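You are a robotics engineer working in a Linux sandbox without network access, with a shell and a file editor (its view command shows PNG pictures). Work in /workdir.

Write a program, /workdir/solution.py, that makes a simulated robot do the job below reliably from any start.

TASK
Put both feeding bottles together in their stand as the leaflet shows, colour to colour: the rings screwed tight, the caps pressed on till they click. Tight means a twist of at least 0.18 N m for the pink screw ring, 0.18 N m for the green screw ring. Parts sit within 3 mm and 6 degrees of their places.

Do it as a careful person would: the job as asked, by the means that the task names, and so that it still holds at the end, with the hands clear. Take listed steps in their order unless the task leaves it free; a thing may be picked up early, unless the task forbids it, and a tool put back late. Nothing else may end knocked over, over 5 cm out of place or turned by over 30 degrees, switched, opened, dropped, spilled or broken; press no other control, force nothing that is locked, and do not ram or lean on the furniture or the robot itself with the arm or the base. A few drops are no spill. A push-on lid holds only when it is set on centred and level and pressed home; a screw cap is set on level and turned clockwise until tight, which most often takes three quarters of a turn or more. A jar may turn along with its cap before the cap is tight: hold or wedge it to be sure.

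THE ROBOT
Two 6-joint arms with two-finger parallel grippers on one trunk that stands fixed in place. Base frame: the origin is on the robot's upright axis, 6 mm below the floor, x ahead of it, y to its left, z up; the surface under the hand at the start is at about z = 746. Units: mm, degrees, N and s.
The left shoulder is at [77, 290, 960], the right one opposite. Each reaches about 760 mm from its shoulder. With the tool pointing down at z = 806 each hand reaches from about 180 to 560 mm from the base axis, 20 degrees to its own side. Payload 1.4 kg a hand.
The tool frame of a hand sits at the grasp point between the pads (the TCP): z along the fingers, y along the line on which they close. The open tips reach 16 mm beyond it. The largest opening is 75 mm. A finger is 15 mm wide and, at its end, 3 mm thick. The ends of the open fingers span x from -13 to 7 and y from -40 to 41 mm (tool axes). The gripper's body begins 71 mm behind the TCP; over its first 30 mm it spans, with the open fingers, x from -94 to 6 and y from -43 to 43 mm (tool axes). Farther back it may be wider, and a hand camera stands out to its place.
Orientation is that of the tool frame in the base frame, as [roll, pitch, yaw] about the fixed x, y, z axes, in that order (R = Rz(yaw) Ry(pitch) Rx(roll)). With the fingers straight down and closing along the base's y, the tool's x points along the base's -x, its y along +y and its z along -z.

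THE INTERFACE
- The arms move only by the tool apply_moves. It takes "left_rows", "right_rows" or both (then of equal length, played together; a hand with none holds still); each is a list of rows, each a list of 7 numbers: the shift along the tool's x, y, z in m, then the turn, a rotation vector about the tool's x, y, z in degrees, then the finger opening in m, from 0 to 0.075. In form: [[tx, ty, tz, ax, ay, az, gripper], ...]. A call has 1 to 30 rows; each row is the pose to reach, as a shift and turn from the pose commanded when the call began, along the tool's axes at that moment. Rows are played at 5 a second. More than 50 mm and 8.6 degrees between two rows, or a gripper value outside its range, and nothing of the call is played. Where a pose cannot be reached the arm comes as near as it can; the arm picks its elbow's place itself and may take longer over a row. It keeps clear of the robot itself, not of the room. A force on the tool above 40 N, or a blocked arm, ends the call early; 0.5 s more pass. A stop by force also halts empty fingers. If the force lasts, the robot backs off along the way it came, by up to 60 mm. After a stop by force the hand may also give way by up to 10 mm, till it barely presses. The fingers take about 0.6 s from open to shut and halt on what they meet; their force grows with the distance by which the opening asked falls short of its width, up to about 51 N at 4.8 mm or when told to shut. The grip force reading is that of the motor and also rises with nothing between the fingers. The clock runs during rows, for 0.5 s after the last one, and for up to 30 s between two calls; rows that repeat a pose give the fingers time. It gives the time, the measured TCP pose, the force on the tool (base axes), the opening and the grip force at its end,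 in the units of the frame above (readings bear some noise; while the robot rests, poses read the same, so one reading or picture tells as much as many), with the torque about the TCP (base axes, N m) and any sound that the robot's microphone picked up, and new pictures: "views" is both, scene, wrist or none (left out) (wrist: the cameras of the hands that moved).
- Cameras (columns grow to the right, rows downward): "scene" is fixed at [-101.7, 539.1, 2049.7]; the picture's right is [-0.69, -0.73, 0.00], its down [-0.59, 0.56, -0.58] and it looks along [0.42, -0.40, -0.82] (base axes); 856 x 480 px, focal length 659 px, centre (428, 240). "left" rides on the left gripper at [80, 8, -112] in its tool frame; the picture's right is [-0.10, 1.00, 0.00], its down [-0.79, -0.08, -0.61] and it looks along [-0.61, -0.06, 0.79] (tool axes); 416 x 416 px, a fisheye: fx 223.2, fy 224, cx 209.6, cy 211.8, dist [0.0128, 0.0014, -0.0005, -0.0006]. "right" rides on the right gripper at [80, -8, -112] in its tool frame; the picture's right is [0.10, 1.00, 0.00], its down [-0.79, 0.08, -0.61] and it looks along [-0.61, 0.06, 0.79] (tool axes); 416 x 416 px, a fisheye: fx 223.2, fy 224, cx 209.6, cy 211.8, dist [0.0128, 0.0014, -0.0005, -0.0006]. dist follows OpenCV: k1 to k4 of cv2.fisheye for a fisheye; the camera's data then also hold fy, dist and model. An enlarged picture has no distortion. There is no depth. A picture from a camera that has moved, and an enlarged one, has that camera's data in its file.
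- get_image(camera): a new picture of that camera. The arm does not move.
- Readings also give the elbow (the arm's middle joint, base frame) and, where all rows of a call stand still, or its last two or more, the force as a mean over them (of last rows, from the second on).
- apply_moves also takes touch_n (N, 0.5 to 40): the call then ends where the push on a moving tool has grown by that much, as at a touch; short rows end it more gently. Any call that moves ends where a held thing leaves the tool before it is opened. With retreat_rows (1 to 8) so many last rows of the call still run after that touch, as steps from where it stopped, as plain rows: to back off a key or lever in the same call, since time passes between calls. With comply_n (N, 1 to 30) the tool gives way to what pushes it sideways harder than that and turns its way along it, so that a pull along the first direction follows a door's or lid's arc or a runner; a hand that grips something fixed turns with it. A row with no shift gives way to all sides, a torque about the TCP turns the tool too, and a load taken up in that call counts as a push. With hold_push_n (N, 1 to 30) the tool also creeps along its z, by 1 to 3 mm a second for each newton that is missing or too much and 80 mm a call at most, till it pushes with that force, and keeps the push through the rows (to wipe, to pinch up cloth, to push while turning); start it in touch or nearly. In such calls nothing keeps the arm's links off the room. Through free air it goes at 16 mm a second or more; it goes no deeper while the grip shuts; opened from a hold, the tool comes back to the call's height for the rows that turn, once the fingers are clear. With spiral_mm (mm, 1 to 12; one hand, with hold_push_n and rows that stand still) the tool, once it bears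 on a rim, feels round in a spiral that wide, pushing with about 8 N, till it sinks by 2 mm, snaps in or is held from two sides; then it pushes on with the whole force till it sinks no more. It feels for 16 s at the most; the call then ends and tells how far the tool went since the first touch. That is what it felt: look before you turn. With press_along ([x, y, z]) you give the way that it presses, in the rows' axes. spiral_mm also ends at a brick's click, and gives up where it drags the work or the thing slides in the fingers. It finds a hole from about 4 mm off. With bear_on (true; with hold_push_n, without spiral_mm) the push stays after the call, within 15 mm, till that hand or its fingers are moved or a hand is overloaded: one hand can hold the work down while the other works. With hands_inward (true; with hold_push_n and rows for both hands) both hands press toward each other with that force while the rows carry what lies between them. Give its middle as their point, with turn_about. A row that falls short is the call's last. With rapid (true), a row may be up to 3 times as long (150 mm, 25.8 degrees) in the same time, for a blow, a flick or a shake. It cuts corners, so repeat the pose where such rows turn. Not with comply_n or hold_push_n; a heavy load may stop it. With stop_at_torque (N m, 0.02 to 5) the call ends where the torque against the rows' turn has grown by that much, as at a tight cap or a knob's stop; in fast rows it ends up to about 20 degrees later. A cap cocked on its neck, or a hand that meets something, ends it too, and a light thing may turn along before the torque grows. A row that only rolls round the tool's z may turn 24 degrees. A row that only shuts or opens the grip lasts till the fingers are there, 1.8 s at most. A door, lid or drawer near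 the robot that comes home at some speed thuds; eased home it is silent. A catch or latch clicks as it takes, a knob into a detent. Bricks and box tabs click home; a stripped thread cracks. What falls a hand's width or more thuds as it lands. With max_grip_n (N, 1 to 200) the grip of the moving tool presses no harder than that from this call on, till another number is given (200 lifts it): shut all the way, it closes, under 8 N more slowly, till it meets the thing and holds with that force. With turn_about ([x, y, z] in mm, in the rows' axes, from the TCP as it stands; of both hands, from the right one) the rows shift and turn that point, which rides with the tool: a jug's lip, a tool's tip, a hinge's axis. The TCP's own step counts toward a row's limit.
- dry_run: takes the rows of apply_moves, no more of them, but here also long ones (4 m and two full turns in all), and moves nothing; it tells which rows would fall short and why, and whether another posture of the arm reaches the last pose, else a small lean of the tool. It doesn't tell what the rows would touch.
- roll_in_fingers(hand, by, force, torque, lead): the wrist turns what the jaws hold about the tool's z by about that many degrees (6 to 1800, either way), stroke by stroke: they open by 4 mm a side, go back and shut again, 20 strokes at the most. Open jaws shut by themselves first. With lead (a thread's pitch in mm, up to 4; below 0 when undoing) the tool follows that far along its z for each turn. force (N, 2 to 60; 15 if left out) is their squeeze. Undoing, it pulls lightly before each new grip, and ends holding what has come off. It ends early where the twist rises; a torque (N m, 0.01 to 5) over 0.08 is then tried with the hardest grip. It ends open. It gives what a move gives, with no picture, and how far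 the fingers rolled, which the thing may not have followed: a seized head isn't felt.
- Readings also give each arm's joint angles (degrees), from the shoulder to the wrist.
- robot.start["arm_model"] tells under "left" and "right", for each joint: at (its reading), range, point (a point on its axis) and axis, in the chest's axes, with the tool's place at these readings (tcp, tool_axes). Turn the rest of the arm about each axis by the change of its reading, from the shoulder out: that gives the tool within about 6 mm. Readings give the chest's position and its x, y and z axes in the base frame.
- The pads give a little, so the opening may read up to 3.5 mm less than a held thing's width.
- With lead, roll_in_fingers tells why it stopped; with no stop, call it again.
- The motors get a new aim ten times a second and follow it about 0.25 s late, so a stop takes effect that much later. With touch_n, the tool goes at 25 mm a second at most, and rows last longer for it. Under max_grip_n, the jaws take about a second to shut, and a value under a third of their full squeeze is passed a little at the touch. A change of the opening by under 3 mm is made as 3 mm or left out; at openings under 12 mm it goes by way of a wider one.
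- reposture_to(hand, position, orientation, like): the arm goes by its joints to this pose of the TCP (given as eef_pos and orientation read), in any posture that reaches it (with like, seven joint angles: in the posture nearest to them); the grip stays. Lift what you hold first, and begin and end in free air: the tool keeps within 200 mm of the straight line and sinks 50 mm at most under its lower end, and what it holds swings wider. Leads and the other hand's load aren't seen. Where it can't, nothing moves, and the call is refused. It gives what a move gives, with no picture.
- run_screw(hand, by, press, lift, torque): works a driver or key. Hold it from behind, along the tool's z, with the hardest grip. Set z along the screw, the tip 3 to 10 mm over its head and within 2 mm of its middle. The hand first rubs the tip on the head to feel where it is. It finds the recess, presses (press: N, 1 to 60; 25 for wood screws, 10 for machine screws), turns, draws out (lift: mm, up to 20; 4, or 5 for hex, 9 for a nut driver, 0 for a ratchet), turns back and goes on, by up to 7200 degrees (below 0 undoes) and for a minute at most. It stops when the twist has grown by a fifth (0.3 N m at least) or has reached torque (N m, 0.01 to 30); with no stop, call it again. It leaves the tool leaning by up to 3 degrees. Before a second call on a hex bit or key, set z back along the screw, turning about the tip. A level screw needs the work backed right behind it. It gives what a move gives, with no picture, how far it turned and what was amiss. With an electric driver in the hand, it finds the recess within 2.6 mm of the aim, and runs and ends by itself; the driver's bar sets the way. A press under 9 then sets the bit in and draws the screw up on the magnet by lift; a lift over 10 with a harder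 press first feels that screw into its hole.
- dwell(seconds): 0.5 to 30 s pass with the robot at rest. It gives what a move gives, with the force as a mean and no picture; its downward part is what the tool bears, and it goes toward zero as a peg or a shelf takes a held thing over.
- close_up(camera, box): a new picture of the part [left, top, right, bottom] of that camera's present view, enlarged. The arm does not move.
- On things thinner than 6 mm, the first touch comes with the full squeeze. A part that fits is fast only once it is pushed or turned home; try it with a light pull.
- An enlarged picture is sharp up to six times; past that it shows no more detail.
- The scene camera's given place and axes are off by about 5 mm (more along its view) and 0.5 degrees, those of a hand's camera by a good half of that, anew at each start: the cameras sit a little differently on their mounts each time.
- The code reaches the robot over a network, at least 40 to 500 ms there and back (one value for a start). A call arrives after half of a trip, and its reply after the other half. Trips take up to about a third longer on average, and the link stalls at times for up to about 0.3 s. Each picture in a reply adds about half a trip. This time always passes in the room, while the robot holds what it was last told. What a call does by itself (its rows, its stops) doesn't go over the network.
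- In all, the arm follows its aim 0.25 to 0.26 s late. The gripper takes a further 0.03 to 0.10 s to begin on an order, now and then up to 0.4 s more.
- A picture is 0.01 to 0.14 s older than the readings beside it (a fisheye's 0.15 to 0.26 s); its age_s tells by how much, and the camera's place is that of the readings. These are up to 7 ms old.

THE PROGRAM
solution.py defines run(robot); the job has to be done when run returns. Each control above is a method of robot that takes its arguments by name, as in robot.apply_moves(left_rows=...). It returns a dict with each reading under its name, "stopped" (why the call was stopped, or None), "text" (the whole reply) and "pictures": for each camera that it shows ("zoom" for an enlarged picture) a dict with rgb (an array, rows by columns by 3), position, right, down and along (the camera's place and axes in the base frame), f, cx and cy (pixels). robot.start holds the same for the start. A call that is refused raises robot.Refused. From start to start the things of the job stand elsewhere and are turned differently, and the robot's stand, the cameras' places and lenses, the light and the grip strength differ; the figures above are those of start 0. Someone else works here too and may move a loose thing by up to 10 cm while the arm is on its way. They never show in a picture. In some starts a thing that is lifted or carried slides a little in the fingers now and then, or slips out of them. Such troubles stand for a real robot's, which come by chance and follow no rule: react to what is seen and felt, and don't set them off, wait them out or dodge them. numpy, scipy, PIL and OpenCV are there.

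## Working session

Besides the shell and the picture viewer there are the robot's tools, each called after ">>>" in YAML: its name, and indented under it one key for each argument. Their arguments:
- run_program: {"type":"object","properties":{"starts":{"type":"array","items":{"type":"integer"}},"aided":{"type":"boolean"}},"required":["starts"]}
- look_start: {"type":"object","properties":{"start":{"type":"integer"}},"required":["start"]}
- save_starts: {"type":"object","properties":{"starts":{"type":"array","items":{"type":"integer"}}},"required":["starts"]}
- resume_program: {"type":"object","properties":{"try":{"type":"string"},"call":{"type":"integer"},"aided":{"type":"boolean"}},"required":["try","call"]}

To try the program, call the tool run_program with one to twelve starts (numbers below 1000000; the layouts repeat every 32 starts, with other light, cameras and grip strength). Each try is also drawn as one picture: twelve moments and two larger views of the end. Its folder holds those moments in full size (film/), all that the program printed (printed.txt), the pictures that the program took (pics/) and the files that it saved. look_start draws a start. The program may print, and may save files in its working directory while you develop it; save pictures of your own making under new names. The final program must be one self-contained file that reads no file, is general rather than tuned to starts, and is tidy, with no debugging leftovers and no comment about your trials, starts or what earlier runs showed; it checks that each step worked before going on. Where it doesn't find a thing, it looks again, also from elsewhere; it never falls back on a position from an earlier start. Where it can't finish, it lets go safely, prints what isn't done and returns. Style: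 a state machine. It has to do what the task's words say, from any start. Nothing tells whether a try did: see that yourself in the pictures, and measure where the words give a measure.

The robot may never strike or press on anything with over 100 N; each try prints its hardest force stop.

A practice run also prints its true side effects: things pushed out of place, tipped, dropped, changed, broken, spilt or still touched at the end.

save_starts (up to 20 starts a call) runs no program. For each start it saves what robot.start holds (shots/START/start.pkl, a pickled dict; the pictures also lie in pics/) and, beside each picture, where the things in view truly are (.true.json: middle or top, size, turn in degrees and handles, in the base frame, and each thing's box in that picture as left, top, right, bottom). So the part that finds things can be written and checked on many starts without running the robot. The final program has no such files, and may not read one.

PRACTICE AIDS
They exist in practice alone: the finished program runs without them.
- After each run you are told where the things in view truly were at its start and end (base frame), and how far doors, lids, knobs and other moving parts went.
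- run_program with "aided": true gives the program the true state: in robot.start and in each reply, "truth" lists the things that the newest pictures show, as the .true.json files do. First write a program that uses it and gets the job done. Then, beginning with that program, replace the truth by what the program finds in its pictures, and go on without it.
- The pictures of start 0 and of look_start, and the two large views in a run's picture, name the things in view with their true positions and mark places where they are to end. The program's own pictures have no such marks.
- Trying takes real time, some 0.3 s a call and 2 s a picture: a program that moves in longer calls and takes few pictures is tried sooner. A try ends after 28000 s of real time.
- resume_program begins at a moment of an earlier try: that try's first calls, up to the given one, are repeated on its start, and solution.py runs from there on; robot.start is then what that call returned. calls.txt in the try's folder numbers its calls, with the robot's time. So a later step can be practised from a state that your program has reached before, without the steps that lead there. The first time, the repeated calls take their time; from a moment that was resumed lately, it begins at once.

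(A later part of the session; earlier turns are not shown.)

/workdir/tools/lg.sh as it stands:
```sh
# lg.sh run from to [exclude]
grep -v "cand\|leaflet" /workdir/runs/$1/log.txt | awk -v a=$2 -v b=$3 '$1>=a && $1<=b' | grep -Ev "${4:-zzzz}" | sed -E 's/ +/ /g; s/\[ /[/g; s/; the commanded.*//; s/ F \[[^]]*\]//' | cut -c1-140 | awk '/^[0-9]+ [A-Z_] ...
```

>>> run_program:
  starts: [64,122,98,4,7,11,13,15,16,18,21,24]
  aided: true

```text
start 64: the program ran to its end; ended at 1299 s after 584 calls; force stops 0; side effects: none; picture: runs/044_start64/film.png
truly, at the start (base frame, mm): beech bottle stand middle [494.0, -19.0, 756.0], turned -14.0 degrees; pink feeding bottle middle [630.0, -409.0, 801.0], turned -101.0 degrees; blue vent tube middle [460.0, 195.0, 750.0], turned -9.0 degrees; amber teat middle [435.0, -333.0, 758.0], turned 52.0 degrees; green feeding bottle middle [483.0, 308.0, 801.0], turned -80.0 degrees; blue vent tube middle [796.0, 296.0, 750.0], turned -18.0 degrees; amber teat middle [640.0, -29.0, 758.0], turned -127.0 degrees; pink screw ring middle [618.0, 102.0, 750.0], turned -167.0 degrees; pink teat cap middle [339.0, -196.0, 763.0], turned -123.0 degrees; green screw ring middle [324.0, -399.0, 750.0], turned 0.0 degrees; green teat cap middle [490.0, -211.0, 763.0], turned 109.0 degrees; white draining block middle [621.0, 244.0, 756.0], turned -98.0 degrees
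truly, at the end (base frame, mm): beech bottle stand middle [493.0, -19.0, 756.0], turned -15.0 degrees; pink feeding bottle middle [443.0, -6.0, 809.0], turned 165.0 degrees; blue vent tube middle [541.0, -33.0, 830.0], turned -138.0 degrees; amber teat middle [442.0, -5.0, 898.0], turned -85.0 degrees; green feeding bottle middle [542.0, -33.0, 809.0], turned 88.0 degrees; blue vent tube middle [442.0, -6.0, 830.0], turned 74.0 degrees; amber teat middle [541.0, -33.0, 898.0], turned 159.0 degrees; pink screw ring middle [443.0, -6.0, 871.0], turned -134.0 degrees; pink teat cap middle [443.0, -6.0, 901.0], turned -97.0 degrees; green screw ring middle [542.0, -33.0, 871.0], turned 43.0 degrees; green teat cap middle [542.0, -33.0, 901.0], turned 175.0 degrees
148 choose: no way was found to handle a tube
203 check: the blue tube does not sit in its place
584 Both bottles are put together in their stand.

start 122: the program ran to its end; ended at 1170 s after 615 calls; force stops 0; side effects: none; picture: runs/044_start122/film.png
truly, at the start (base frame, mm): beech bottle stand middle [490.0, 292.0, 762.0], turned 78.0 degrees; pink feeding bottle middle [479.0, -13.0, 807.0], turned 23.0 degrees; blue vent tube middle [600.0, -61.0, 757.0], turned -63.0 degrees; amber teat middle [403.0, -108.0, 764.0], turned -157.0 degrees; green feeding bottle middle [477.0, 83.0, 807.0], turned 112.0 degrees; blue vent tube middle [774.0, 170.0, 757.0], turned 165.0 degrees; amber teat middle [333.0, -60.0, 764.0], turned 16.0 degrees; pink screw ring middle [391.0, 116.0, 756.0], turned -86.0 degrees; pink teat cap middle [464.0, -397.0, 769.0], turned 3.0 degrees; green screw ring middle [576.0, -297.0, 756.0], turned -152.0 degrees; green teat cap middle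 [388.0, -189.0, 769.0], turned -139.0 degrees; white draining block middle [654.0, 296.0, 762.0], turned -99.0 degrees
truly, at the end (base frame, mm): beech bottle stand middle [489.0, 293.0, 762.0], turned 78.0 degrees; pink feeding bottle middle [477.0, 242.0, 815.0], turned 42.0 degrees; blue vent tube middle [477.0, 242.0, 836.0], turned 81.0 degrees; green feeding bottle middle [499.0, 343.0, 815.0], turned 3.0 degrees; blue vent tube middle [499.0, 344.0, 836.0], turned -88.0 degrees; pink screw ring middle [477.0, 242.0, 878.0], turned 128.0 degrees; pink teat cap middle [477.0, 242.0, 908.0], turned 94.0 degrees; green screw ring middle [499.0, 343.0, 878.0], turned -24.0 degrees; green teat cap middle [499.0, 343.0, 908.0], turned -91.0 degrees
615 Both bottles are put together in their stand.

start 98: the program ran to its end; ended at 1156 s after 623 calls; force stops 0; side effects: none; picture: runs/044_start98/film.png
truly, at the start (base frame, mm): beech bottle stand middle [533.0, 84.0, 768.0], turned 7.0 degrees; pink feeding bottle middle [290.0, -87.0, 813.0], turned -93.0 degrees; blue vent tube middle [464.0, 324.0, 762.0], turned -56.0 degrees; amber teat middle [563.0, -138.0, 770.0], turned -97.0 degrees; green feeding bottle middle [627.0, -66.0, 813.0], turned 18.0 degrees; blue vent tube middle [740.0, 268.0, 762.0], turned -157.0 degrees; amber teat middle [467.0, 217.0, 770.0], turned -91.0 degrees; pink screw ring middle [381.0, -30.0, 762.0], turned 95.0 degrees; pink teat cap middle [478.0, -96.0, 775.0], turned 175.0 degrees; green screw ring middle [324.0, -386.0, 762.0], turned 86.0 degrees; green teat cap middle [492.0, -274.0, 775.0], turned 73.0 degrees; white draining block middle [610.0, 223.0, 768.0], turned -102.0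 degrees
truly, at the end (base frame, mm): beech bottle stand middle [533.0, 84.0, 768.0], turned 6.0 degrees; pink feeding bottle middle [480.0, 79.0, 821.0], turned -149.0 degrees; blue vent tube middle [480.0, 79.0, 842.0], turned 34.0 degrees; green feeding bottle middle [585.0, 90.0, 821.0], turned -132.0 degrees; blue vent tube middle [586.0, 90.0, 842.0], turned 91.0 degrees; pink screw ring middle [480.0, 79.0, 884.0], turned 152.0 degrees; pink teat cap middle [480.0, 79.0, 913.0], turned -168.0 degrees; green screw ring middle [585.0, 90.0, 884.0], turned -144.0 degrees; green teat cap middle [585.0, 90.0, 913.0], turned 169.0 degrees
623 Both bottles are put together in their stand.

start 4: the program ran to its end; ended at 1241 s after 604 calls; force stops 0; side effects: none; picture: runs/044_start4/film.png
truly, at the start (base frame, mm): beech bottle stand middle [553.0, -49.0, 768.0], turned -93.0 degrees; pink feeding bottle middle [326.0, 3.0, 813.0], turned -142.0 degrees; blue vent tube middle [367.0, 361.0, 762.0], turned -149.0 degrees; amber teat middle [459.0, 90.0, 770.0], turned -152.0 degrees; green feeding bottle middle [471.0, 192.0, 813.0], turned 109.0 degrees; blue vent tube middle [587.0, 132.0, 762.0], turned -67.0 degrees; amber teat middle [635.0, 291.0, 770.0], turned 156.0 degrees; pink screw ring middle [347.0, 161.0, 762.0], turned -128.0 degrees; pink teat cap middle [375.0, -164.0, 775.0], turned 167.0 degrees; green screw ring middle [620.0, -217.0, 762.0], turned 25.0 degrees; green teat cap middle [477.0, -273.0, 775.0], turned 177.0 degrees; white draining block middle [543.0, 357.0, 768.0], turned -92.0 degrees
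truly, at the end (base frame, mm): beech bottle stand middle [553.0, -49.0, 768.0], turned -93.0 degrees; pink feeding bottle middle [557.0, 2.0, 821.0], turned 57.0 degrees; blue vent tube middle [556.0, 2.0, 842.0], turned -60.0 degrees; green feeding bottle middle [550.0, -101.0, 821.0], turned 33.0 degrees; blue vent tube middle [550.0, -101.0, 842.0], turned -15.0 degrees; amber teat middle [556.0, 2.0, 910.0], turned 13.0 degrees; pink screw ring middle [557.0, 2.0, 883.0], turned -6.0 degrees; pink teat cap middle [557.0, 2.0, 913.0], turned -166.0 degrees; green screw ring middle [550.0, -101.0, 883.0], turned 116.0 degrees; green teat cap middle [550.0, -101.0, 913.0], turned 144.0 degrees; white draining block middle [543.0, 357.0, 768.0], turned -92.0 degrees
216 check: the amber teat does not sit in its place
604 Both bottles are put together in their stand.

start 7: the program ran to its end; ended at 1131 s after 559 calls; force stops 0; side effects: none; picture: runs/044_start7/film.png
truly, at the start (base frame, mm): beech bottle stand middle [453.0, 24.0, 758.0], turned 111.0 degrees; pink feeding bottle middle [439.0, -378.0, 803.0], turned -124.0 degrees; blue vent tube middle [556.0, 202.0, 752.0], turned 1.0 degrees; amber teat middle [514.0, -185.0, 760.0], turned 10.0 degrees; green feeding bottle middle [378.0, 303.0, 803.0], turned 113.0 degrees; blue vent tube middle [359.0, 191.0, 752.0], turned 47.0 degrees; amber teat middle [575.0, 48.0, 760.0], turned -119.0 degrees; pink screw ring middle [423.0, 421.0, 752.0], turned 122.0 degrees; pink teat cap middle [433.0, -132.0, 765.0], turned -169.0 degrees; green screw ring middle [632.0, -15.0, 752.0], turned -61.0 degrees; green teat cap middle [597.0, -375.0, 765.0], turned 131.0 degrees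; white draining block middle [525.0, 328.0, 758.0], turned -77.0 degrees
truly, at the end (base frame, mm): beech bottle stand middle [452.0, 25.0, 758.0], turned 111.0 degrees; pink feeding bottle middle [470.0, -23.0, 811.0], turned 172.0 degrees; blue vent tube middle [471.0, -23.0, 832.0], turned 3.0 degrees; amber teat middle [470.0, -23.0, 900.0], turned -126.0 degrees; green feeding bottle middle [434.0, 74.0, 811.0], turned -6.0 degrees; blue vent tube middle [434.0, 74.0, 832.0], turned 46.0 degrees; amber teat middle [434.0, 74.0, 900.0], turned -165.0 degrees; pink screw ring middle [470.0, -23.0, 874.0], turned -160.0 degrees; pink teat cap middle [470.0, -23.0, 903.0], turned 163.0 degrees; green screw ring middle [434.0, 74.0, 874.0], turned 95.0 degrees; green teat cap middle [434.0, 74.0, 903.0], turned -161.0 degrees; white draining block middle [525.0, 328.0, 758.0], turned -77.0 degrees
68 carry: stopped in row 8 (right hand): the held thing left the tool; the commanded pose is now the measured one
559 Both bottles are put together in their stand.

start 11: the program ran to its end; ended at 995 s after 517 calls; force stops 0; side effects: none; picture: runs/044_start11/film.png
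truly, at the start (base frame, mm): beech bottle stand middle [479.0, 64.0, 764.0], turned -79.0 degrees; pink feeding bottle middle [654.0, -27.0, 809.0], turned -59.0 degrees; blue vent tube middle [442.0, 543.0, 759.0], turned 87.0 degrees; amber teat middle [501.0, -85.0, 766.0], turned -76.0 degrees; green feeding bottle middle [528.0, 314.0, 809.0], turned 54.0 degrees; blue vent tube middle [402.0, 240.0, 758.0], turned -1.0 degrees; amber teat middle [556.0, 139.0, 766.0], turned -25.0 degrees; pink screw ring middle [374.0, 329.0, 758.0], turned -58.0 degrees; pink teat cap middle [351.0, 40.0, 771.0], turned -94.0 degrees; green screw ring middle [417.0, -104.0, 758.0], turned -145.0 degrees; green teat cap middle [657.0, -271.0, 771.0], turned -86.0 degrees; white draining block middle [506.0, 424.0, 764.0], turned -79.0 degrees
truly, at the end (base frame, mm): beech bottle stand middle [478.0, 64.0, 764.0], turned -80.0 degrees; pink feeding bottle middle [468.0, 116.0, 817.0], turned 140.0 degrees; blue vent tube middle [468.0, 116.0, 838.0], turned -111.0 degrees; green feeding bottle middle [488.0, 14.0, 817.0], turned -107.0 degrees; blue vent tube middle [487.0, 13.0, 838.0], turned -21.0 degrees; pink screw ring middle [468.0, 116.0, 880.0], turned 25.0 degrees; pink teat cap middle [468.0, 116.0, 910.0], turned -33.0 degrees; green screw ring middle [488.0, 14.0, 880.0], turned -132.0 degrees; green teat cap middle [488.0, 14.0, 910.0], turned -36.0 degrees; white draining block middle [506.0, 424.0, 764.0], turned -79.0 degrees
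517 Both bottles are put together in their stand.

start 13: the program ran to its end; ended at 1062 s after 522 calls; force stops 0; side effects: none; picture: runs/044_start13/film.png
truly, at the start (base frame, mm): beech bottle stand middle [343.0, 109.0, 758.0], turned 92.0 degrees; pink feeding bottle middle [652.0, -206.0, 803.0], turned 85.0 degrees; blue vent tube middle [268.0, 306.0, 752.0], turned 125.0 degrees; amber teat middle [331.0, -139.0, 760.0], turned 51.0 degrees; green feeding bottle middle [499.0, 103.0, 803.0], turned 48.0 degrees; blue vent tube middle [397.0, 352.0, 752.0], turned 8.0 degrees; amber teat middle [586.0, 379.0, 760.0], turned -163.0 degrees; pink screw ring middle [429.0, 184.0, 752.0], turned 94.0 degrees; pink teat cap middle [530.0, -202.0, 765.0], turned 76.0 degrees; green screw ring middle [442.0, -200.0, 752.0], turned -93.0 degrees; green teat cap middle [488.0, -17.0, 765.0], turned 140.0 degrees; white draining block middle [472.0, 447.0, 758.0], turned -84.0 degrees; leaflet middle [718.0, 81.0, 873.0], turned -82.0 degrees
truly, at the end (base frame, mm): beech bottle stand middle [342.0, 109.0, 758.0], turned 92.0 degrees; pink feeding bottle middle [344.0, 57.0, 811.0], turned 40.0 degrees; blue vent tube middle [339.0, 161.0, 832.0], turned -96.0 degrees; green feeding bottle middle [339.0, 162.0, 811.0], turned -57.0 degrees; blue vent tube middle [344.0, 56.0, 832.0], turned -7.0 degrees; pink screw ring middle [344.0, 57.0, 874.0], turned 163.0 degrees; pink teat cap middle [344.0, 57.0, 903.0], turned 119.0 degrees; green screw ring middle [339.0, 162.0, 874.0], turned 38.0 degrees; green teat cap middle [339.0, 162.0, 903.0], turned 138.0 degrees; white draining block middle [472.0, 447.0, 758.0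], turned -84.0 degrees
281 lift: stopped in row 5 (left hand): the held thing left the tool; the commanded pose is now the measured one
522 Both bottles are put together in their stand.

start 15: the program ran to its end; ended at 997 s after 561 calls; force stops 0; side effects: none; picture: runs/044_start15/film.png
truly, at the start (base frame, mm): beech bottle stand middle [436.0, 1.0, 757.0], turned -83.0 degrees; pink feeding bottle middle [604.0, -166.0, 802.0], turned 75.0 degrees; blue vent tube middle [395.0, 283.0, 751.0], turned -159.0 degrees; amber teat middle [337.0, -11.0, 759.0], turned -175.0 degrees; green feeding bottle middle [572.0, 196.0, 802.0], turned 8.0 degrees; blue vent tube middle [370.0, 179.0, 751.0], turned -95.0 degrees; amber teat middle [533.0, 104.0, 759.0], turned -77.0 degrees; pink screw ring middle [277.0, 318.0, 751.0], turned 145.0 degrees; pink teat cap middle [518.0, -268.0, 764.0], turned 85.0 degrees; green screw ring middle [449.0, -185.0, 751.0], turned -64.0 degrees; green teat cap middle [562.0, -20.0, 764.0], turned 132.0 degrees; white draining block middle [504.0, 311.0, 757.0], turned -86.0 degrees
truly, at the end (base frame, mm): beech bottle stand middle [433.0, 1.0, 757.0], turned -84.0 degrees; pink feeding bottle middle [427.0, 54.0, 810.0], turned -51.0 degrees; blue vent tube middle [438.0, -51.0, 831.0], turned -86.0 degrees; green feeding bottle middle [438.0, -51.0, 810.0], turned 170.0 degrees; blue vent tube middle [427.0, 54.0, 831.0], turned -98.0 degrees; amber teat middle [427.0, 54.0, 899.0], turned -173.0 degrees; pink screw ring middle [427.0, 54.0, 872.0], turned 104.0 degrees; pink teat cap middle [427.0, 54.0, 902.0], turned 81.0 degrees; green screw ring middle [438.0, -51.0, 872.0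], turned 1.0 degrees; green teat cap middle [438.0, -51.0, 902.0], turned 109.0 degrees; white draining block middle [504.0, 311.0, 757.0], turned -86.0 degrees
561 Both bottles are put together in their stand.

start 16: the program ran to its end; ended at 1043 s after 485 calls; force stops 0; side effects: none; picture: runs/044_start16/film.png
truly, at the start (base frame, mm): beech bottle stand middle [405.0, 27.0, 758.0], turned -134.0 degrees; pink feeding bottle middle [440.0, -265.0, 803.0], turned 43.0 degrees; blue vent tube middle [452.0, 416.0, 752.0], turned -16.0 degrees; amber teat middle [525.0, -360.0, 760.0], turned -15.0 degrees; green feeding bottle middle [461.0, 229.0, 803.0], turned -179.0 degrees; blue vent tube middle [594.0, -89.0, 752.0], turned -80.0 degrees; amber teat middle [431.0, 300.0, 760.0], turned 81.0 degrees; pink screw ring middle [646.0, 198.0, 752.0], turned -176.0 degrees; pink teat cap middle [321.0, -280.0, 765.0], turned -162.0 degrees; green screw ring middle [318.0, -159.0, 752.0], turned -50.0 degrees; green teat cap middle [555.0, -214.0, 765.0], turned -146.0 degrees
truly, at the end (base frame, mm): beech bottle stand middle [402.0, 28.0, 758.0], turned -135.0 degrees; pink feeding bottle middle [397.0, 108.0, 797.0], turned -170.0 degrees; blue vent tube middle [384.0, 120.0, 787.0], turned -140.0 degrees; amber teat middle [365.0, -10.0, 900.0], turned -161.0 degrees; green feeding bottle middle [366.0, -9.0, 811.0], turned -50.0 degrees; blue vent tube middle [365.0, -10.0, 832.0], turned 1.0 degrees; amber teat middle [340.0, 159.0, 753.0], turned 57.0 degrees; pink screw ring middle [357.0, 144.0, 766.0], turned -155.0 degrees; pink teat cap middle [321.0, -280.0, 765.0], turned -162.0 degrees; green screw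 ring middle [366.0, -9.0, 873.0], turned -35.0 degrees; green teat cap middle [555.0, -214.0, 765.0], turned -146.0 degrees
417 clamp: stopped in row 15 (left hand): the held thing left the tool; the commanded pose is now the measured one
485 Not done: the bottle step of the pink bottle, the ring step of the pink bottle, the cap step of the pink bottle, the cap step of the green bottle

start 18: the program ran to its end; ended at 1299 s after 673 calls; force stops 0; side effects: none; picture: runs/044_start18/film.png
truly, at the start (base frame, mm): beech bottle stand middle [426.0, -56.0, 753.0], turned 44.0 degrees; pink feeding bottle middle [515.0, -336.0, 798.0], turned 34.0 degrees; blue vent tube middle [280.0, 226.0, 747.0], turned 8.0 degrees; amber teat middle [358.0, -229.0, 755.0], turned 102.0 degrees; green feeding bottle middle [448.0, 103.0, 798.0], turned -92.0 degrees; blue vent tube middle [380.0, 299.0, 747.0], turned 113.0 degrees; amber teat middle [253.0, -16.0, 755.0], turned -31.0 degrees; pink screw ring middle [417.0, 185.0, 747.0], turned 37.0 degrees; pink teat cap middle [389.0, -348.0, 760.0], turned -106.0 degrees; green screw ring middle [410.0, -429.0, 747.0], turned 147.0 degrees; green teat cap middle [541.0, -220.0, 760.0], turned 85.0 degrees; white draining block middle [506.0, 230.0, 753.0], turned -89.0 degrees; leaflet middle [690.0, 52.0, 868.0], turned -101.0 degrees
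truly, at the end (base frame, mm): beech bottle stand middle [425.0, -57.0, 753.0], turned 43.0 degrees; pink feeding bottle middle [388.0, -92.0, 806.0], turned -118.0 degrees; blue vent tube middle [462.0, -21.0, 827.0], turned -67.0 degrees; amber teat middle [462.0, -22.0, 895.0], turned 73.0 degrees; green feeding bottle middle [462.0, -21.0, 806.0], turned 159.0 degrees; blue vent tube middle [387.0, -92.0, 827.0], turned 142.0 degrees; amber teat middle [387.0, -92.0, 895.0], turned 88.0 degrees; pink screw ring middle [388.0, -92.0, 869.0], turned 58.0 degrees; pink teat cap middle [388.0, -92.0, 898.0], turned -2.0 degrees; green screw ring middle [462.0, -21.0, 869.0], turned -158.0 degrees; green teat cap middle [462.0, -21.0, 898.0], turned 111.0 degrees; white draining block middle [506.0, 230.0, 753.0], turned -89.0 degrees
122 lift: stopped in row 6 (left hand): the held thing left the tool; the commanded pose is now the measured one
313 clamp: stopped in row 10 (right hand): the held thing left the tool; the commanded pose is now the measured one
394 clamp: the right arm fell short
673 Both bottles are put together in their stand.

start 21: the program ran to its end; ended at 466 s after 205 calls; force stops 0; side effects: none; picture: runs/044_start21/film.png
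truly, at the start (base frame, mm): beech bottle stand middle [362.0, 121.0, 750.0], turned -81.0 degrees; pink feeding bottle middle [271.0, -34.0, 795.0], turned -79.0 degrees; blue vent tube middle [499.0, 465.0, 745.0], turned 53.0 degrees; amber teat middle [172.0, 118.0, 752.0], turned -90.0 degrees; green feeding bottle middle [489.0, 46.0, 795.0], turned 23.0 degrees; blue vent tube middle [386.0, 328.0, 744.0], turned 16.0 degrees; amber teat middle [343.0, 593.0, 752.0], turned 153.0 degrees; pink screw ring middle [259.0, 330.0, 744.0], turned 134.0 degrees; pink teat cap middle [492.0, -42.0, 757.0], turned -72.0 degrees; green screw ring middle [228.0, 158.0, 744.0], turned 105.0 degrees; green teat cap middle [587.0, -98.0, 757.0], turned -84.0 degrees; white draining block middle [341.0, 436.0, 750.0], turned -75.0 degrees; leaflet middle [654.0, 192.0, 865.0], turned -79.0 degrees
truly, at the end (base frame, mm): beech bottle stand middle [362.0, 121.0, 750.0], turned -81.0 degrees; pink feeding bottle middle [353.0, 172.0, 803.0], turned -39.0 degrees; blue vent tube middle [371.0, 70.0, 824.0], turned 50.0 degrees; amber teat middle [172.0, 118.0, 752.0], turned -90.0 degrees; green feeding bottle middle [371.0, 70.0, 803.0], turned 52.0 degrees; blue vent tube middle [353.0, 172.0, 824.0], turned 21.0 degrees; amber teat middle [424.0, 507.0, 752.0], turned 41.0 degrees; pink screw ring middle [259.0, 330.0, 744.0], turned 134.0 degrees; pink teat cap middle [492.0, -42.0, 757.0], turned -72.0 degrees; green screw ring middle [228.0, 158.0, 744.0], turned 105.0 degrees; green teat cap middle [587.0, -98.0, 757.0], turned -84.0 degrees; white draining block middle [341.0, 437.0, 750.0], turned -75.0 degrees
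173 pick: the fingers shut to 31.7 mm on the amber teat
182 pick: the fingers shut to 31.4 mm on the amber teat
196 carry: the amber teat or its place has shifted
197 carry: the amber teat cannot be put down as it is held
198 carry: the amber teat cannot be put down as it is held
205 Not done: the teat step of the pink bottle, the teat step of the green bottle, the ring step of the pink bottle, the ring step of the green bottle, the cap step of the pink bottle, the cap step of the green bottle

start 24: the program ran to its end; ended at 953 s after 527 calls; force stops 0; side effects: none; picture: runs/044_start24/film.png
truly, at the start (base frame, mm): beech bottle stand middle [461.0, -201.0, 767.0], turned -22.0 degrees; pink feeding bottle middle [430.0, -428.0, 812.0], turned 112.0 degrees; blue vent tube middle [463.0, 27.0, 761.0], turned -69.0 degrees; amber teat middle [297.0, -224.0, 769.0], turned -90.0 degrees; green feeding bottle middle [376.0, -72.0, 812.0], turned 71.0 degrees; blue vent tube middle [560.0, -33.0, 761.0], turned -37.0 degrees; amber teat middle [503.0, 304.0, 769.0], turned 131.0 degrees; pink screw ring middle [727.0, 202.0, 760.0], turned 168.0 degrees; pink teat cap middle [657.0, -482.0, 774.0], turned -36.0 degrees; green screw ring middle [521.0, -334.0, 760.0], turned 46.0 degrees; green teat cap middle [283.0, -379.0, 774.0], turned -71.0 degrees; white draining block middle [617.0, 203.0, 767.0], turned -101.0 degrees
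truly, at the end (base frame, mm): beech bottle stand middle [459.0, -201.0, 767.0], turned -24.0 degrees; pink feeding bottle middle [411.0, -180.0, 820.0], turned -18.0 degrees; blue vent tube middle [410.0, -181.0, 841.0], turned -176.0 degrees; amber teat middle [410.0, -180.0, 909.0], turned 17.0 degrees; green feeding bottle middle [506.0, -222.0, 820.0], turned -111.0 degrees; blue vent tube middle [506.0, -221.0, 841.0], turned 86.0 degrees; amber teat middle [506.0, -221.0, 909.0], turned -41.0 degrees; pink screw ring middle [411.0, -180.0, 882.0], turned 140.0 degrees; pink teat cap middle [411.0, -180.0, 912.0], turned -41.0 degrees; green screw ring middle [506.0, -222.0, 882.0], turned 50.0 degrees; green teat cap middle [506.0, -222.0, 912.0], turned 37.0 degrees
527 Both bottles are put together in their stand.
```

```bash
cd /workdir && bash tools/lg.sh 044_start16 400 440 | cut -c1-220 | head -70; echo; bash tools/lg.sh 044_start21 150 205 | cut -c1-220 | head -120
```

```text
401 settle [0.1 0.8 3.9 -0.2 0. -0.2] -> [-0.3 -0.1 -0.7 -0. 0.3 -0.2] 2
402 shut 47.7
SCREW 404 follow [0.5 1. -2.9 0.4 0.4 0.7] lead [0.1 4. 0.7 1. 1.6 -1.4] W [-8.4 3.6 8.2 -0.4 -0.5 1.6]
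RELEASE 407 line [-0.6 0.7 -2.4 0. 0. 0. ] 74.8
CHECK 408 saw l pink bottle 0.85 1.00 s1 [438.9 64.4 810.3] err [-1.1 -0.6 -0.7] tilt 0/0
408 saw l pink ring 0.99 0.54 s0 [439.5 65. 874.2] err [-0.5 -0. 1.2] tilt 1/0
408 find_at True pink ring ['0.99 0.54', '0.99 0.54'] [0.6 0.7 1.8 -1. 0.6 0.3]
CHOOSE 408 PICK left pink ring to pink bottle cost 2 alpha 30 h 12 [-29. 24. 11. -62. -12. -21.] turned 718 proud 1.8
410 settle [-0.4 0.6 0.5 -0. 0.1 0. ] -> [-0.4 0.6 0.5 -0. 0.1 0. ] 0
411 line [-0.2 -0.5 1.7 -0.1 0.1 0. ] 74.8
412 saw l pink ring 0.96 0.61 s1 [439.7 65.3 874.1] err [-0.3 0.3 1.1] tilt 0/0
413 settle [0.1 -0.8 4.1 -0.2 -0. 0. ] -> [-0.3 -0.3 -0.6 0.3 0.3 -0.6] 1
414 shut 48.1
LIFT 415 line [-1.1 1.4 -3.7 0.4 0.6 0.1] 48.1
416 in hand True pink bottle 0.92 1.00 0 [-0.4 0.1 -0.4 0.1 -0.6 -0. ] err [0.1 0.4 -0. ] tilt 0/1
CLAMP 417 !! apply_moves ['stopped in row 15 (left hand): the held thing left the tool
417 PRINT clamp: stopped in row 15 (left hand): the held thing left the tool
RECOVER RELEASE 420 line [0.2 0.5 -1.1 0. -0. 0.1] 75.0
CHECK 422 miss wood stand 0.57 0.56
422 miss wood stand 0.58 0.56
CHOOSE SEARCH 424 miss wood stand 0.47 0.71
CHOOSE SEARCH 426 miss wood stand 0.53 0.81
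CHOOSE SEARCH 428 miss wood stand 0.54 0.76
429 saw l wood stand 0.66 0.76 s0 [401.9 28.4 757.6] err [-0.1 0.4 -0.4] tilt 0/0
CHOOSE SEARCH 431 miss wood stand 0.52 0.81
CHOOSE SEARCH 433 miss wood stand 0.47 0.81
CHOOSE SEARCH CHOOSE SEARCH 439 miss wood stand 0.51 0.74
CHOOSE SEARCH 

150 shut 35.0
LIFT 151 line [-0.9 -0.2 -1. -0.1 0.2 0. ] 35.0
CARRY 154 in hand True blue tube 0.94 0.77 0 [0.1 0.3 0.2 -0.1 0.2 0.1] err [-0.4 0.6 0.3] tilt 0/0
154 settle [-0.8 -1.7 -1.6 -0.2 0.4 -0.1] -> [-0.8 -1.7 -1.6 -0.2 0.4 -0.1] 0
ALIGN 155 line [-0.2 -1.4 2.2 -0.2 -0.2 0.1] 35.0
156 saw l green bottle 0.97 1.00 s2 [370.1 70.3 803.1] err [-0.9 1.3 0.1] tilt 0/0
156 in hand True blue tube 0.99 0.35 0 [-0.5 0.1 -0. 0. -0.4 -0. ] err [-0.3 1.4 -0.3] tilt 0/0
160 settle [-1.1 -1.8 8.5 -0. -0.5 0. ] -> [0.4 0.3 0.6 0. 0.1 1.1] 4
LOWER 161 settle [0.4 0.3 11.6 0. 0.1 1.1] -> [0.3 0.3 -1. 0.6 1. 1.6] 1
163 settle [0.3 0.3 2. 0.6 1. 1.6] -> [1.2 -0.8 1.6 0.2 0.8 1.7] 2
RELEASE 165 line [-0.8 1.7 -1.3 0.1 0.1 0.1] 64.0
CHECK 166 saw l green bottle 0.96 1.00 s0 [369.7 70.4 803.1] err [-1.3 0.4 0.1] tilt 0/0
166 saw l blue tube 0.99 1.00 s0 [369.5 70.9 824.4] err [-1.5 0.9 0.4] tilt 0/0
166 find_at True blue tube ['0.99 1.00', '0.99 1.00'] [0.2 0.5 0.3 0.1 0.4 0. ]
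CHOOSE 166 PICK left amber teat to [269.8 18.7 749.8] cost 12 alpha 115 h 16 [47. 50. -3. -51. 2. 22.] 
169 settle [-1.6 -3.1 1.9 0.5 -0.1 4.6] -> [-1.6 -3.1 1.9 0.5 -0.1 4.6] 0
170 miss amber teat 0.42 1.00
170 miss amber teat 0.40 1.00
171 line [-0.4 0.5 -1.4 -0.1 0.1 0.2] 58.1
172 miss amber teat 0.39 1.00
172 miss amber teat 0.42 1.00
172 settle [-0.4 0.6 0.6 -0. 0.1 0.2] -> [-0.4 0.6 0.6 -0. 0.1 0.2] 0
173 shut 31.7
173 PRINT pick: the fingers shut to 31.7 mm on the amber teat
RECOVER 176 line [-0.9 -0.3 -0.8 -0.5 0.1 -0.1] 74.9
CHOOSE 176 PICK left amber teat to [434.1 281.7 749.8] cost 13 alpha 115 h 16 [47. 51. -5. -50. 2. 18.] 
177 settle [-1. -0.6 -0.4 -0.1 -0.1 5.8] -> [-1. -0.6 -0.4 -0.1 -0.1 5.8] 0
178 miss amber teat 0.37 1.00
178 miss amber teat 0.39 1.00
179 line [-0.2 1.1 1.4 0.2 0.1 0.3] 57.1
180 miss amber teat 0.43 1.00
180 miss amber teat 0.41 1.00
181 settle [-0.2 1.1 3.4 0.2 0.1 0.3] -> [0.4 0.5 -0. 0. -0. 0.2] 1
182 shut 31.4
182 PRINT pick: the fingers shut to 31.4 mm on the amber teat
RECOVER 184 line [-0.3 -0.4 -1. 0. -0. 0.2] 74.9
CHOOSE 184 PICK left amber teat to [425.8 518.3 749.7] cost 14 alpha 115 h 16 [46. 52. -6. -49. 1. 12.] 
185 miss amber teat 0.58 1.00
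186 miss amber teat 0.41 1.00
186 miss amber teat 0.43 1.00
186 settle [-0.3 -0.4 -1. 0. -0. 0.2] -> [-0.3 -0.4 -1. 0. -0. 0.2] 0
187 miss amber teat 0.39 1.00
187 miss amber teat 0.43 1.00
188 line [0.7 -0. 1.3 0.1 -0.1 -0.1] 56.8
189 miss amber teat 0.42 1.00
189 miss amber teat 0.40 1.00
190 settle [0.7 0. 3.3 0.1 -0.1 -0.1] -> [-0. 0.2 0.6 -0. 0. 0.1] 1
191 shut 29.4
LIFT 192 line [-1. 0.1 -1.5 -0.1 0.1 0.1] 29.4
CARRY 196 in hand True amber teat 0.65 1.00 12 [4.7 0.6 -8.9 4.6 -11.7 2.1] err [1.3 -1.3 -1. ] tilt 98/2
196 PRINT carry: the amber teat or its place has shifted
RECOVER CARRY 197 PRINT carry: the amber teat cannot be put down as it is held
RECOVER CARRY 198 PRINT carry: the amber teat cannot be put down as it is held
RECOVER FINISH 205 PRINT Not done: the teat step of the pink bottle, the teat step of the green bottle, the ring step of the pink bottle, the ring step of 
205 left [0.02 0.19 -0.27 -1.18 -0.69 0.91 0. 0.06 -0.03 0.64 0.76 0. -0.47 1.09 0.4 0.29 -0.23 -0.08 -0.61 0.01 0.24 0.23 -0.82 0. ]
205 right [-0.16 0.04 -0.7 -0.8 0.55 0.03 0. 0.04 0.07 0.46 1.26 0. 0.62 1.13 -1.18 -0.12 0.01 0.01 -0.59 -0. 0.28 -0.25 -0.85 0. ]
205 table 731.9
205 wood stand loose [360.7 121.1 749.8] err [-1.3 0.1 -0.2] tilt 0/0
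205 grey block loose [340.7 437.9 749.9] err [-0.3 0.9 -0.1] tilt 0/0
205 pink bottle loose [351.8 173. 802.8] err [-1.2 1. -0.2] tilt 0/0
205 green bottle loose [369.6 70.4 803. ] err [-1.4 0.4 0. ] tilt 0/0
205 blue tube seated [369.6 70.4 824.3] err [-1.4 0.4 0.3] tilt 0/0
205 blue tube seated [351.8 173. 825.3] err [-1.2 1. 1.3] tilt 0/0
205 amber teat loose [170.9 118.2 752.1] err [-1.1 0.2 0.1] tilt 0/0
205 amber teat held [427.7 505.5 812. ] err [3.7 -1.5 60. ] tilt 98/0
205 pink ring loose [258.7 330.7 743.9] err [-0.3 0.7 -0.1] tilt 0/0
205 green ring loose [227.3 159.1 743.6] err [-0.7 1.1 -0.4] tilt 0/0
205 pink cap loose [491.1 -42.3 756.8] err [-0.9 -0.3 -0.2] tilt 0/0
205 green cap loose [586.4 -98.2 756.8] err [-0.6 -0.2 -0.2] tilt 0/0
205 cpu 147.224188578
```

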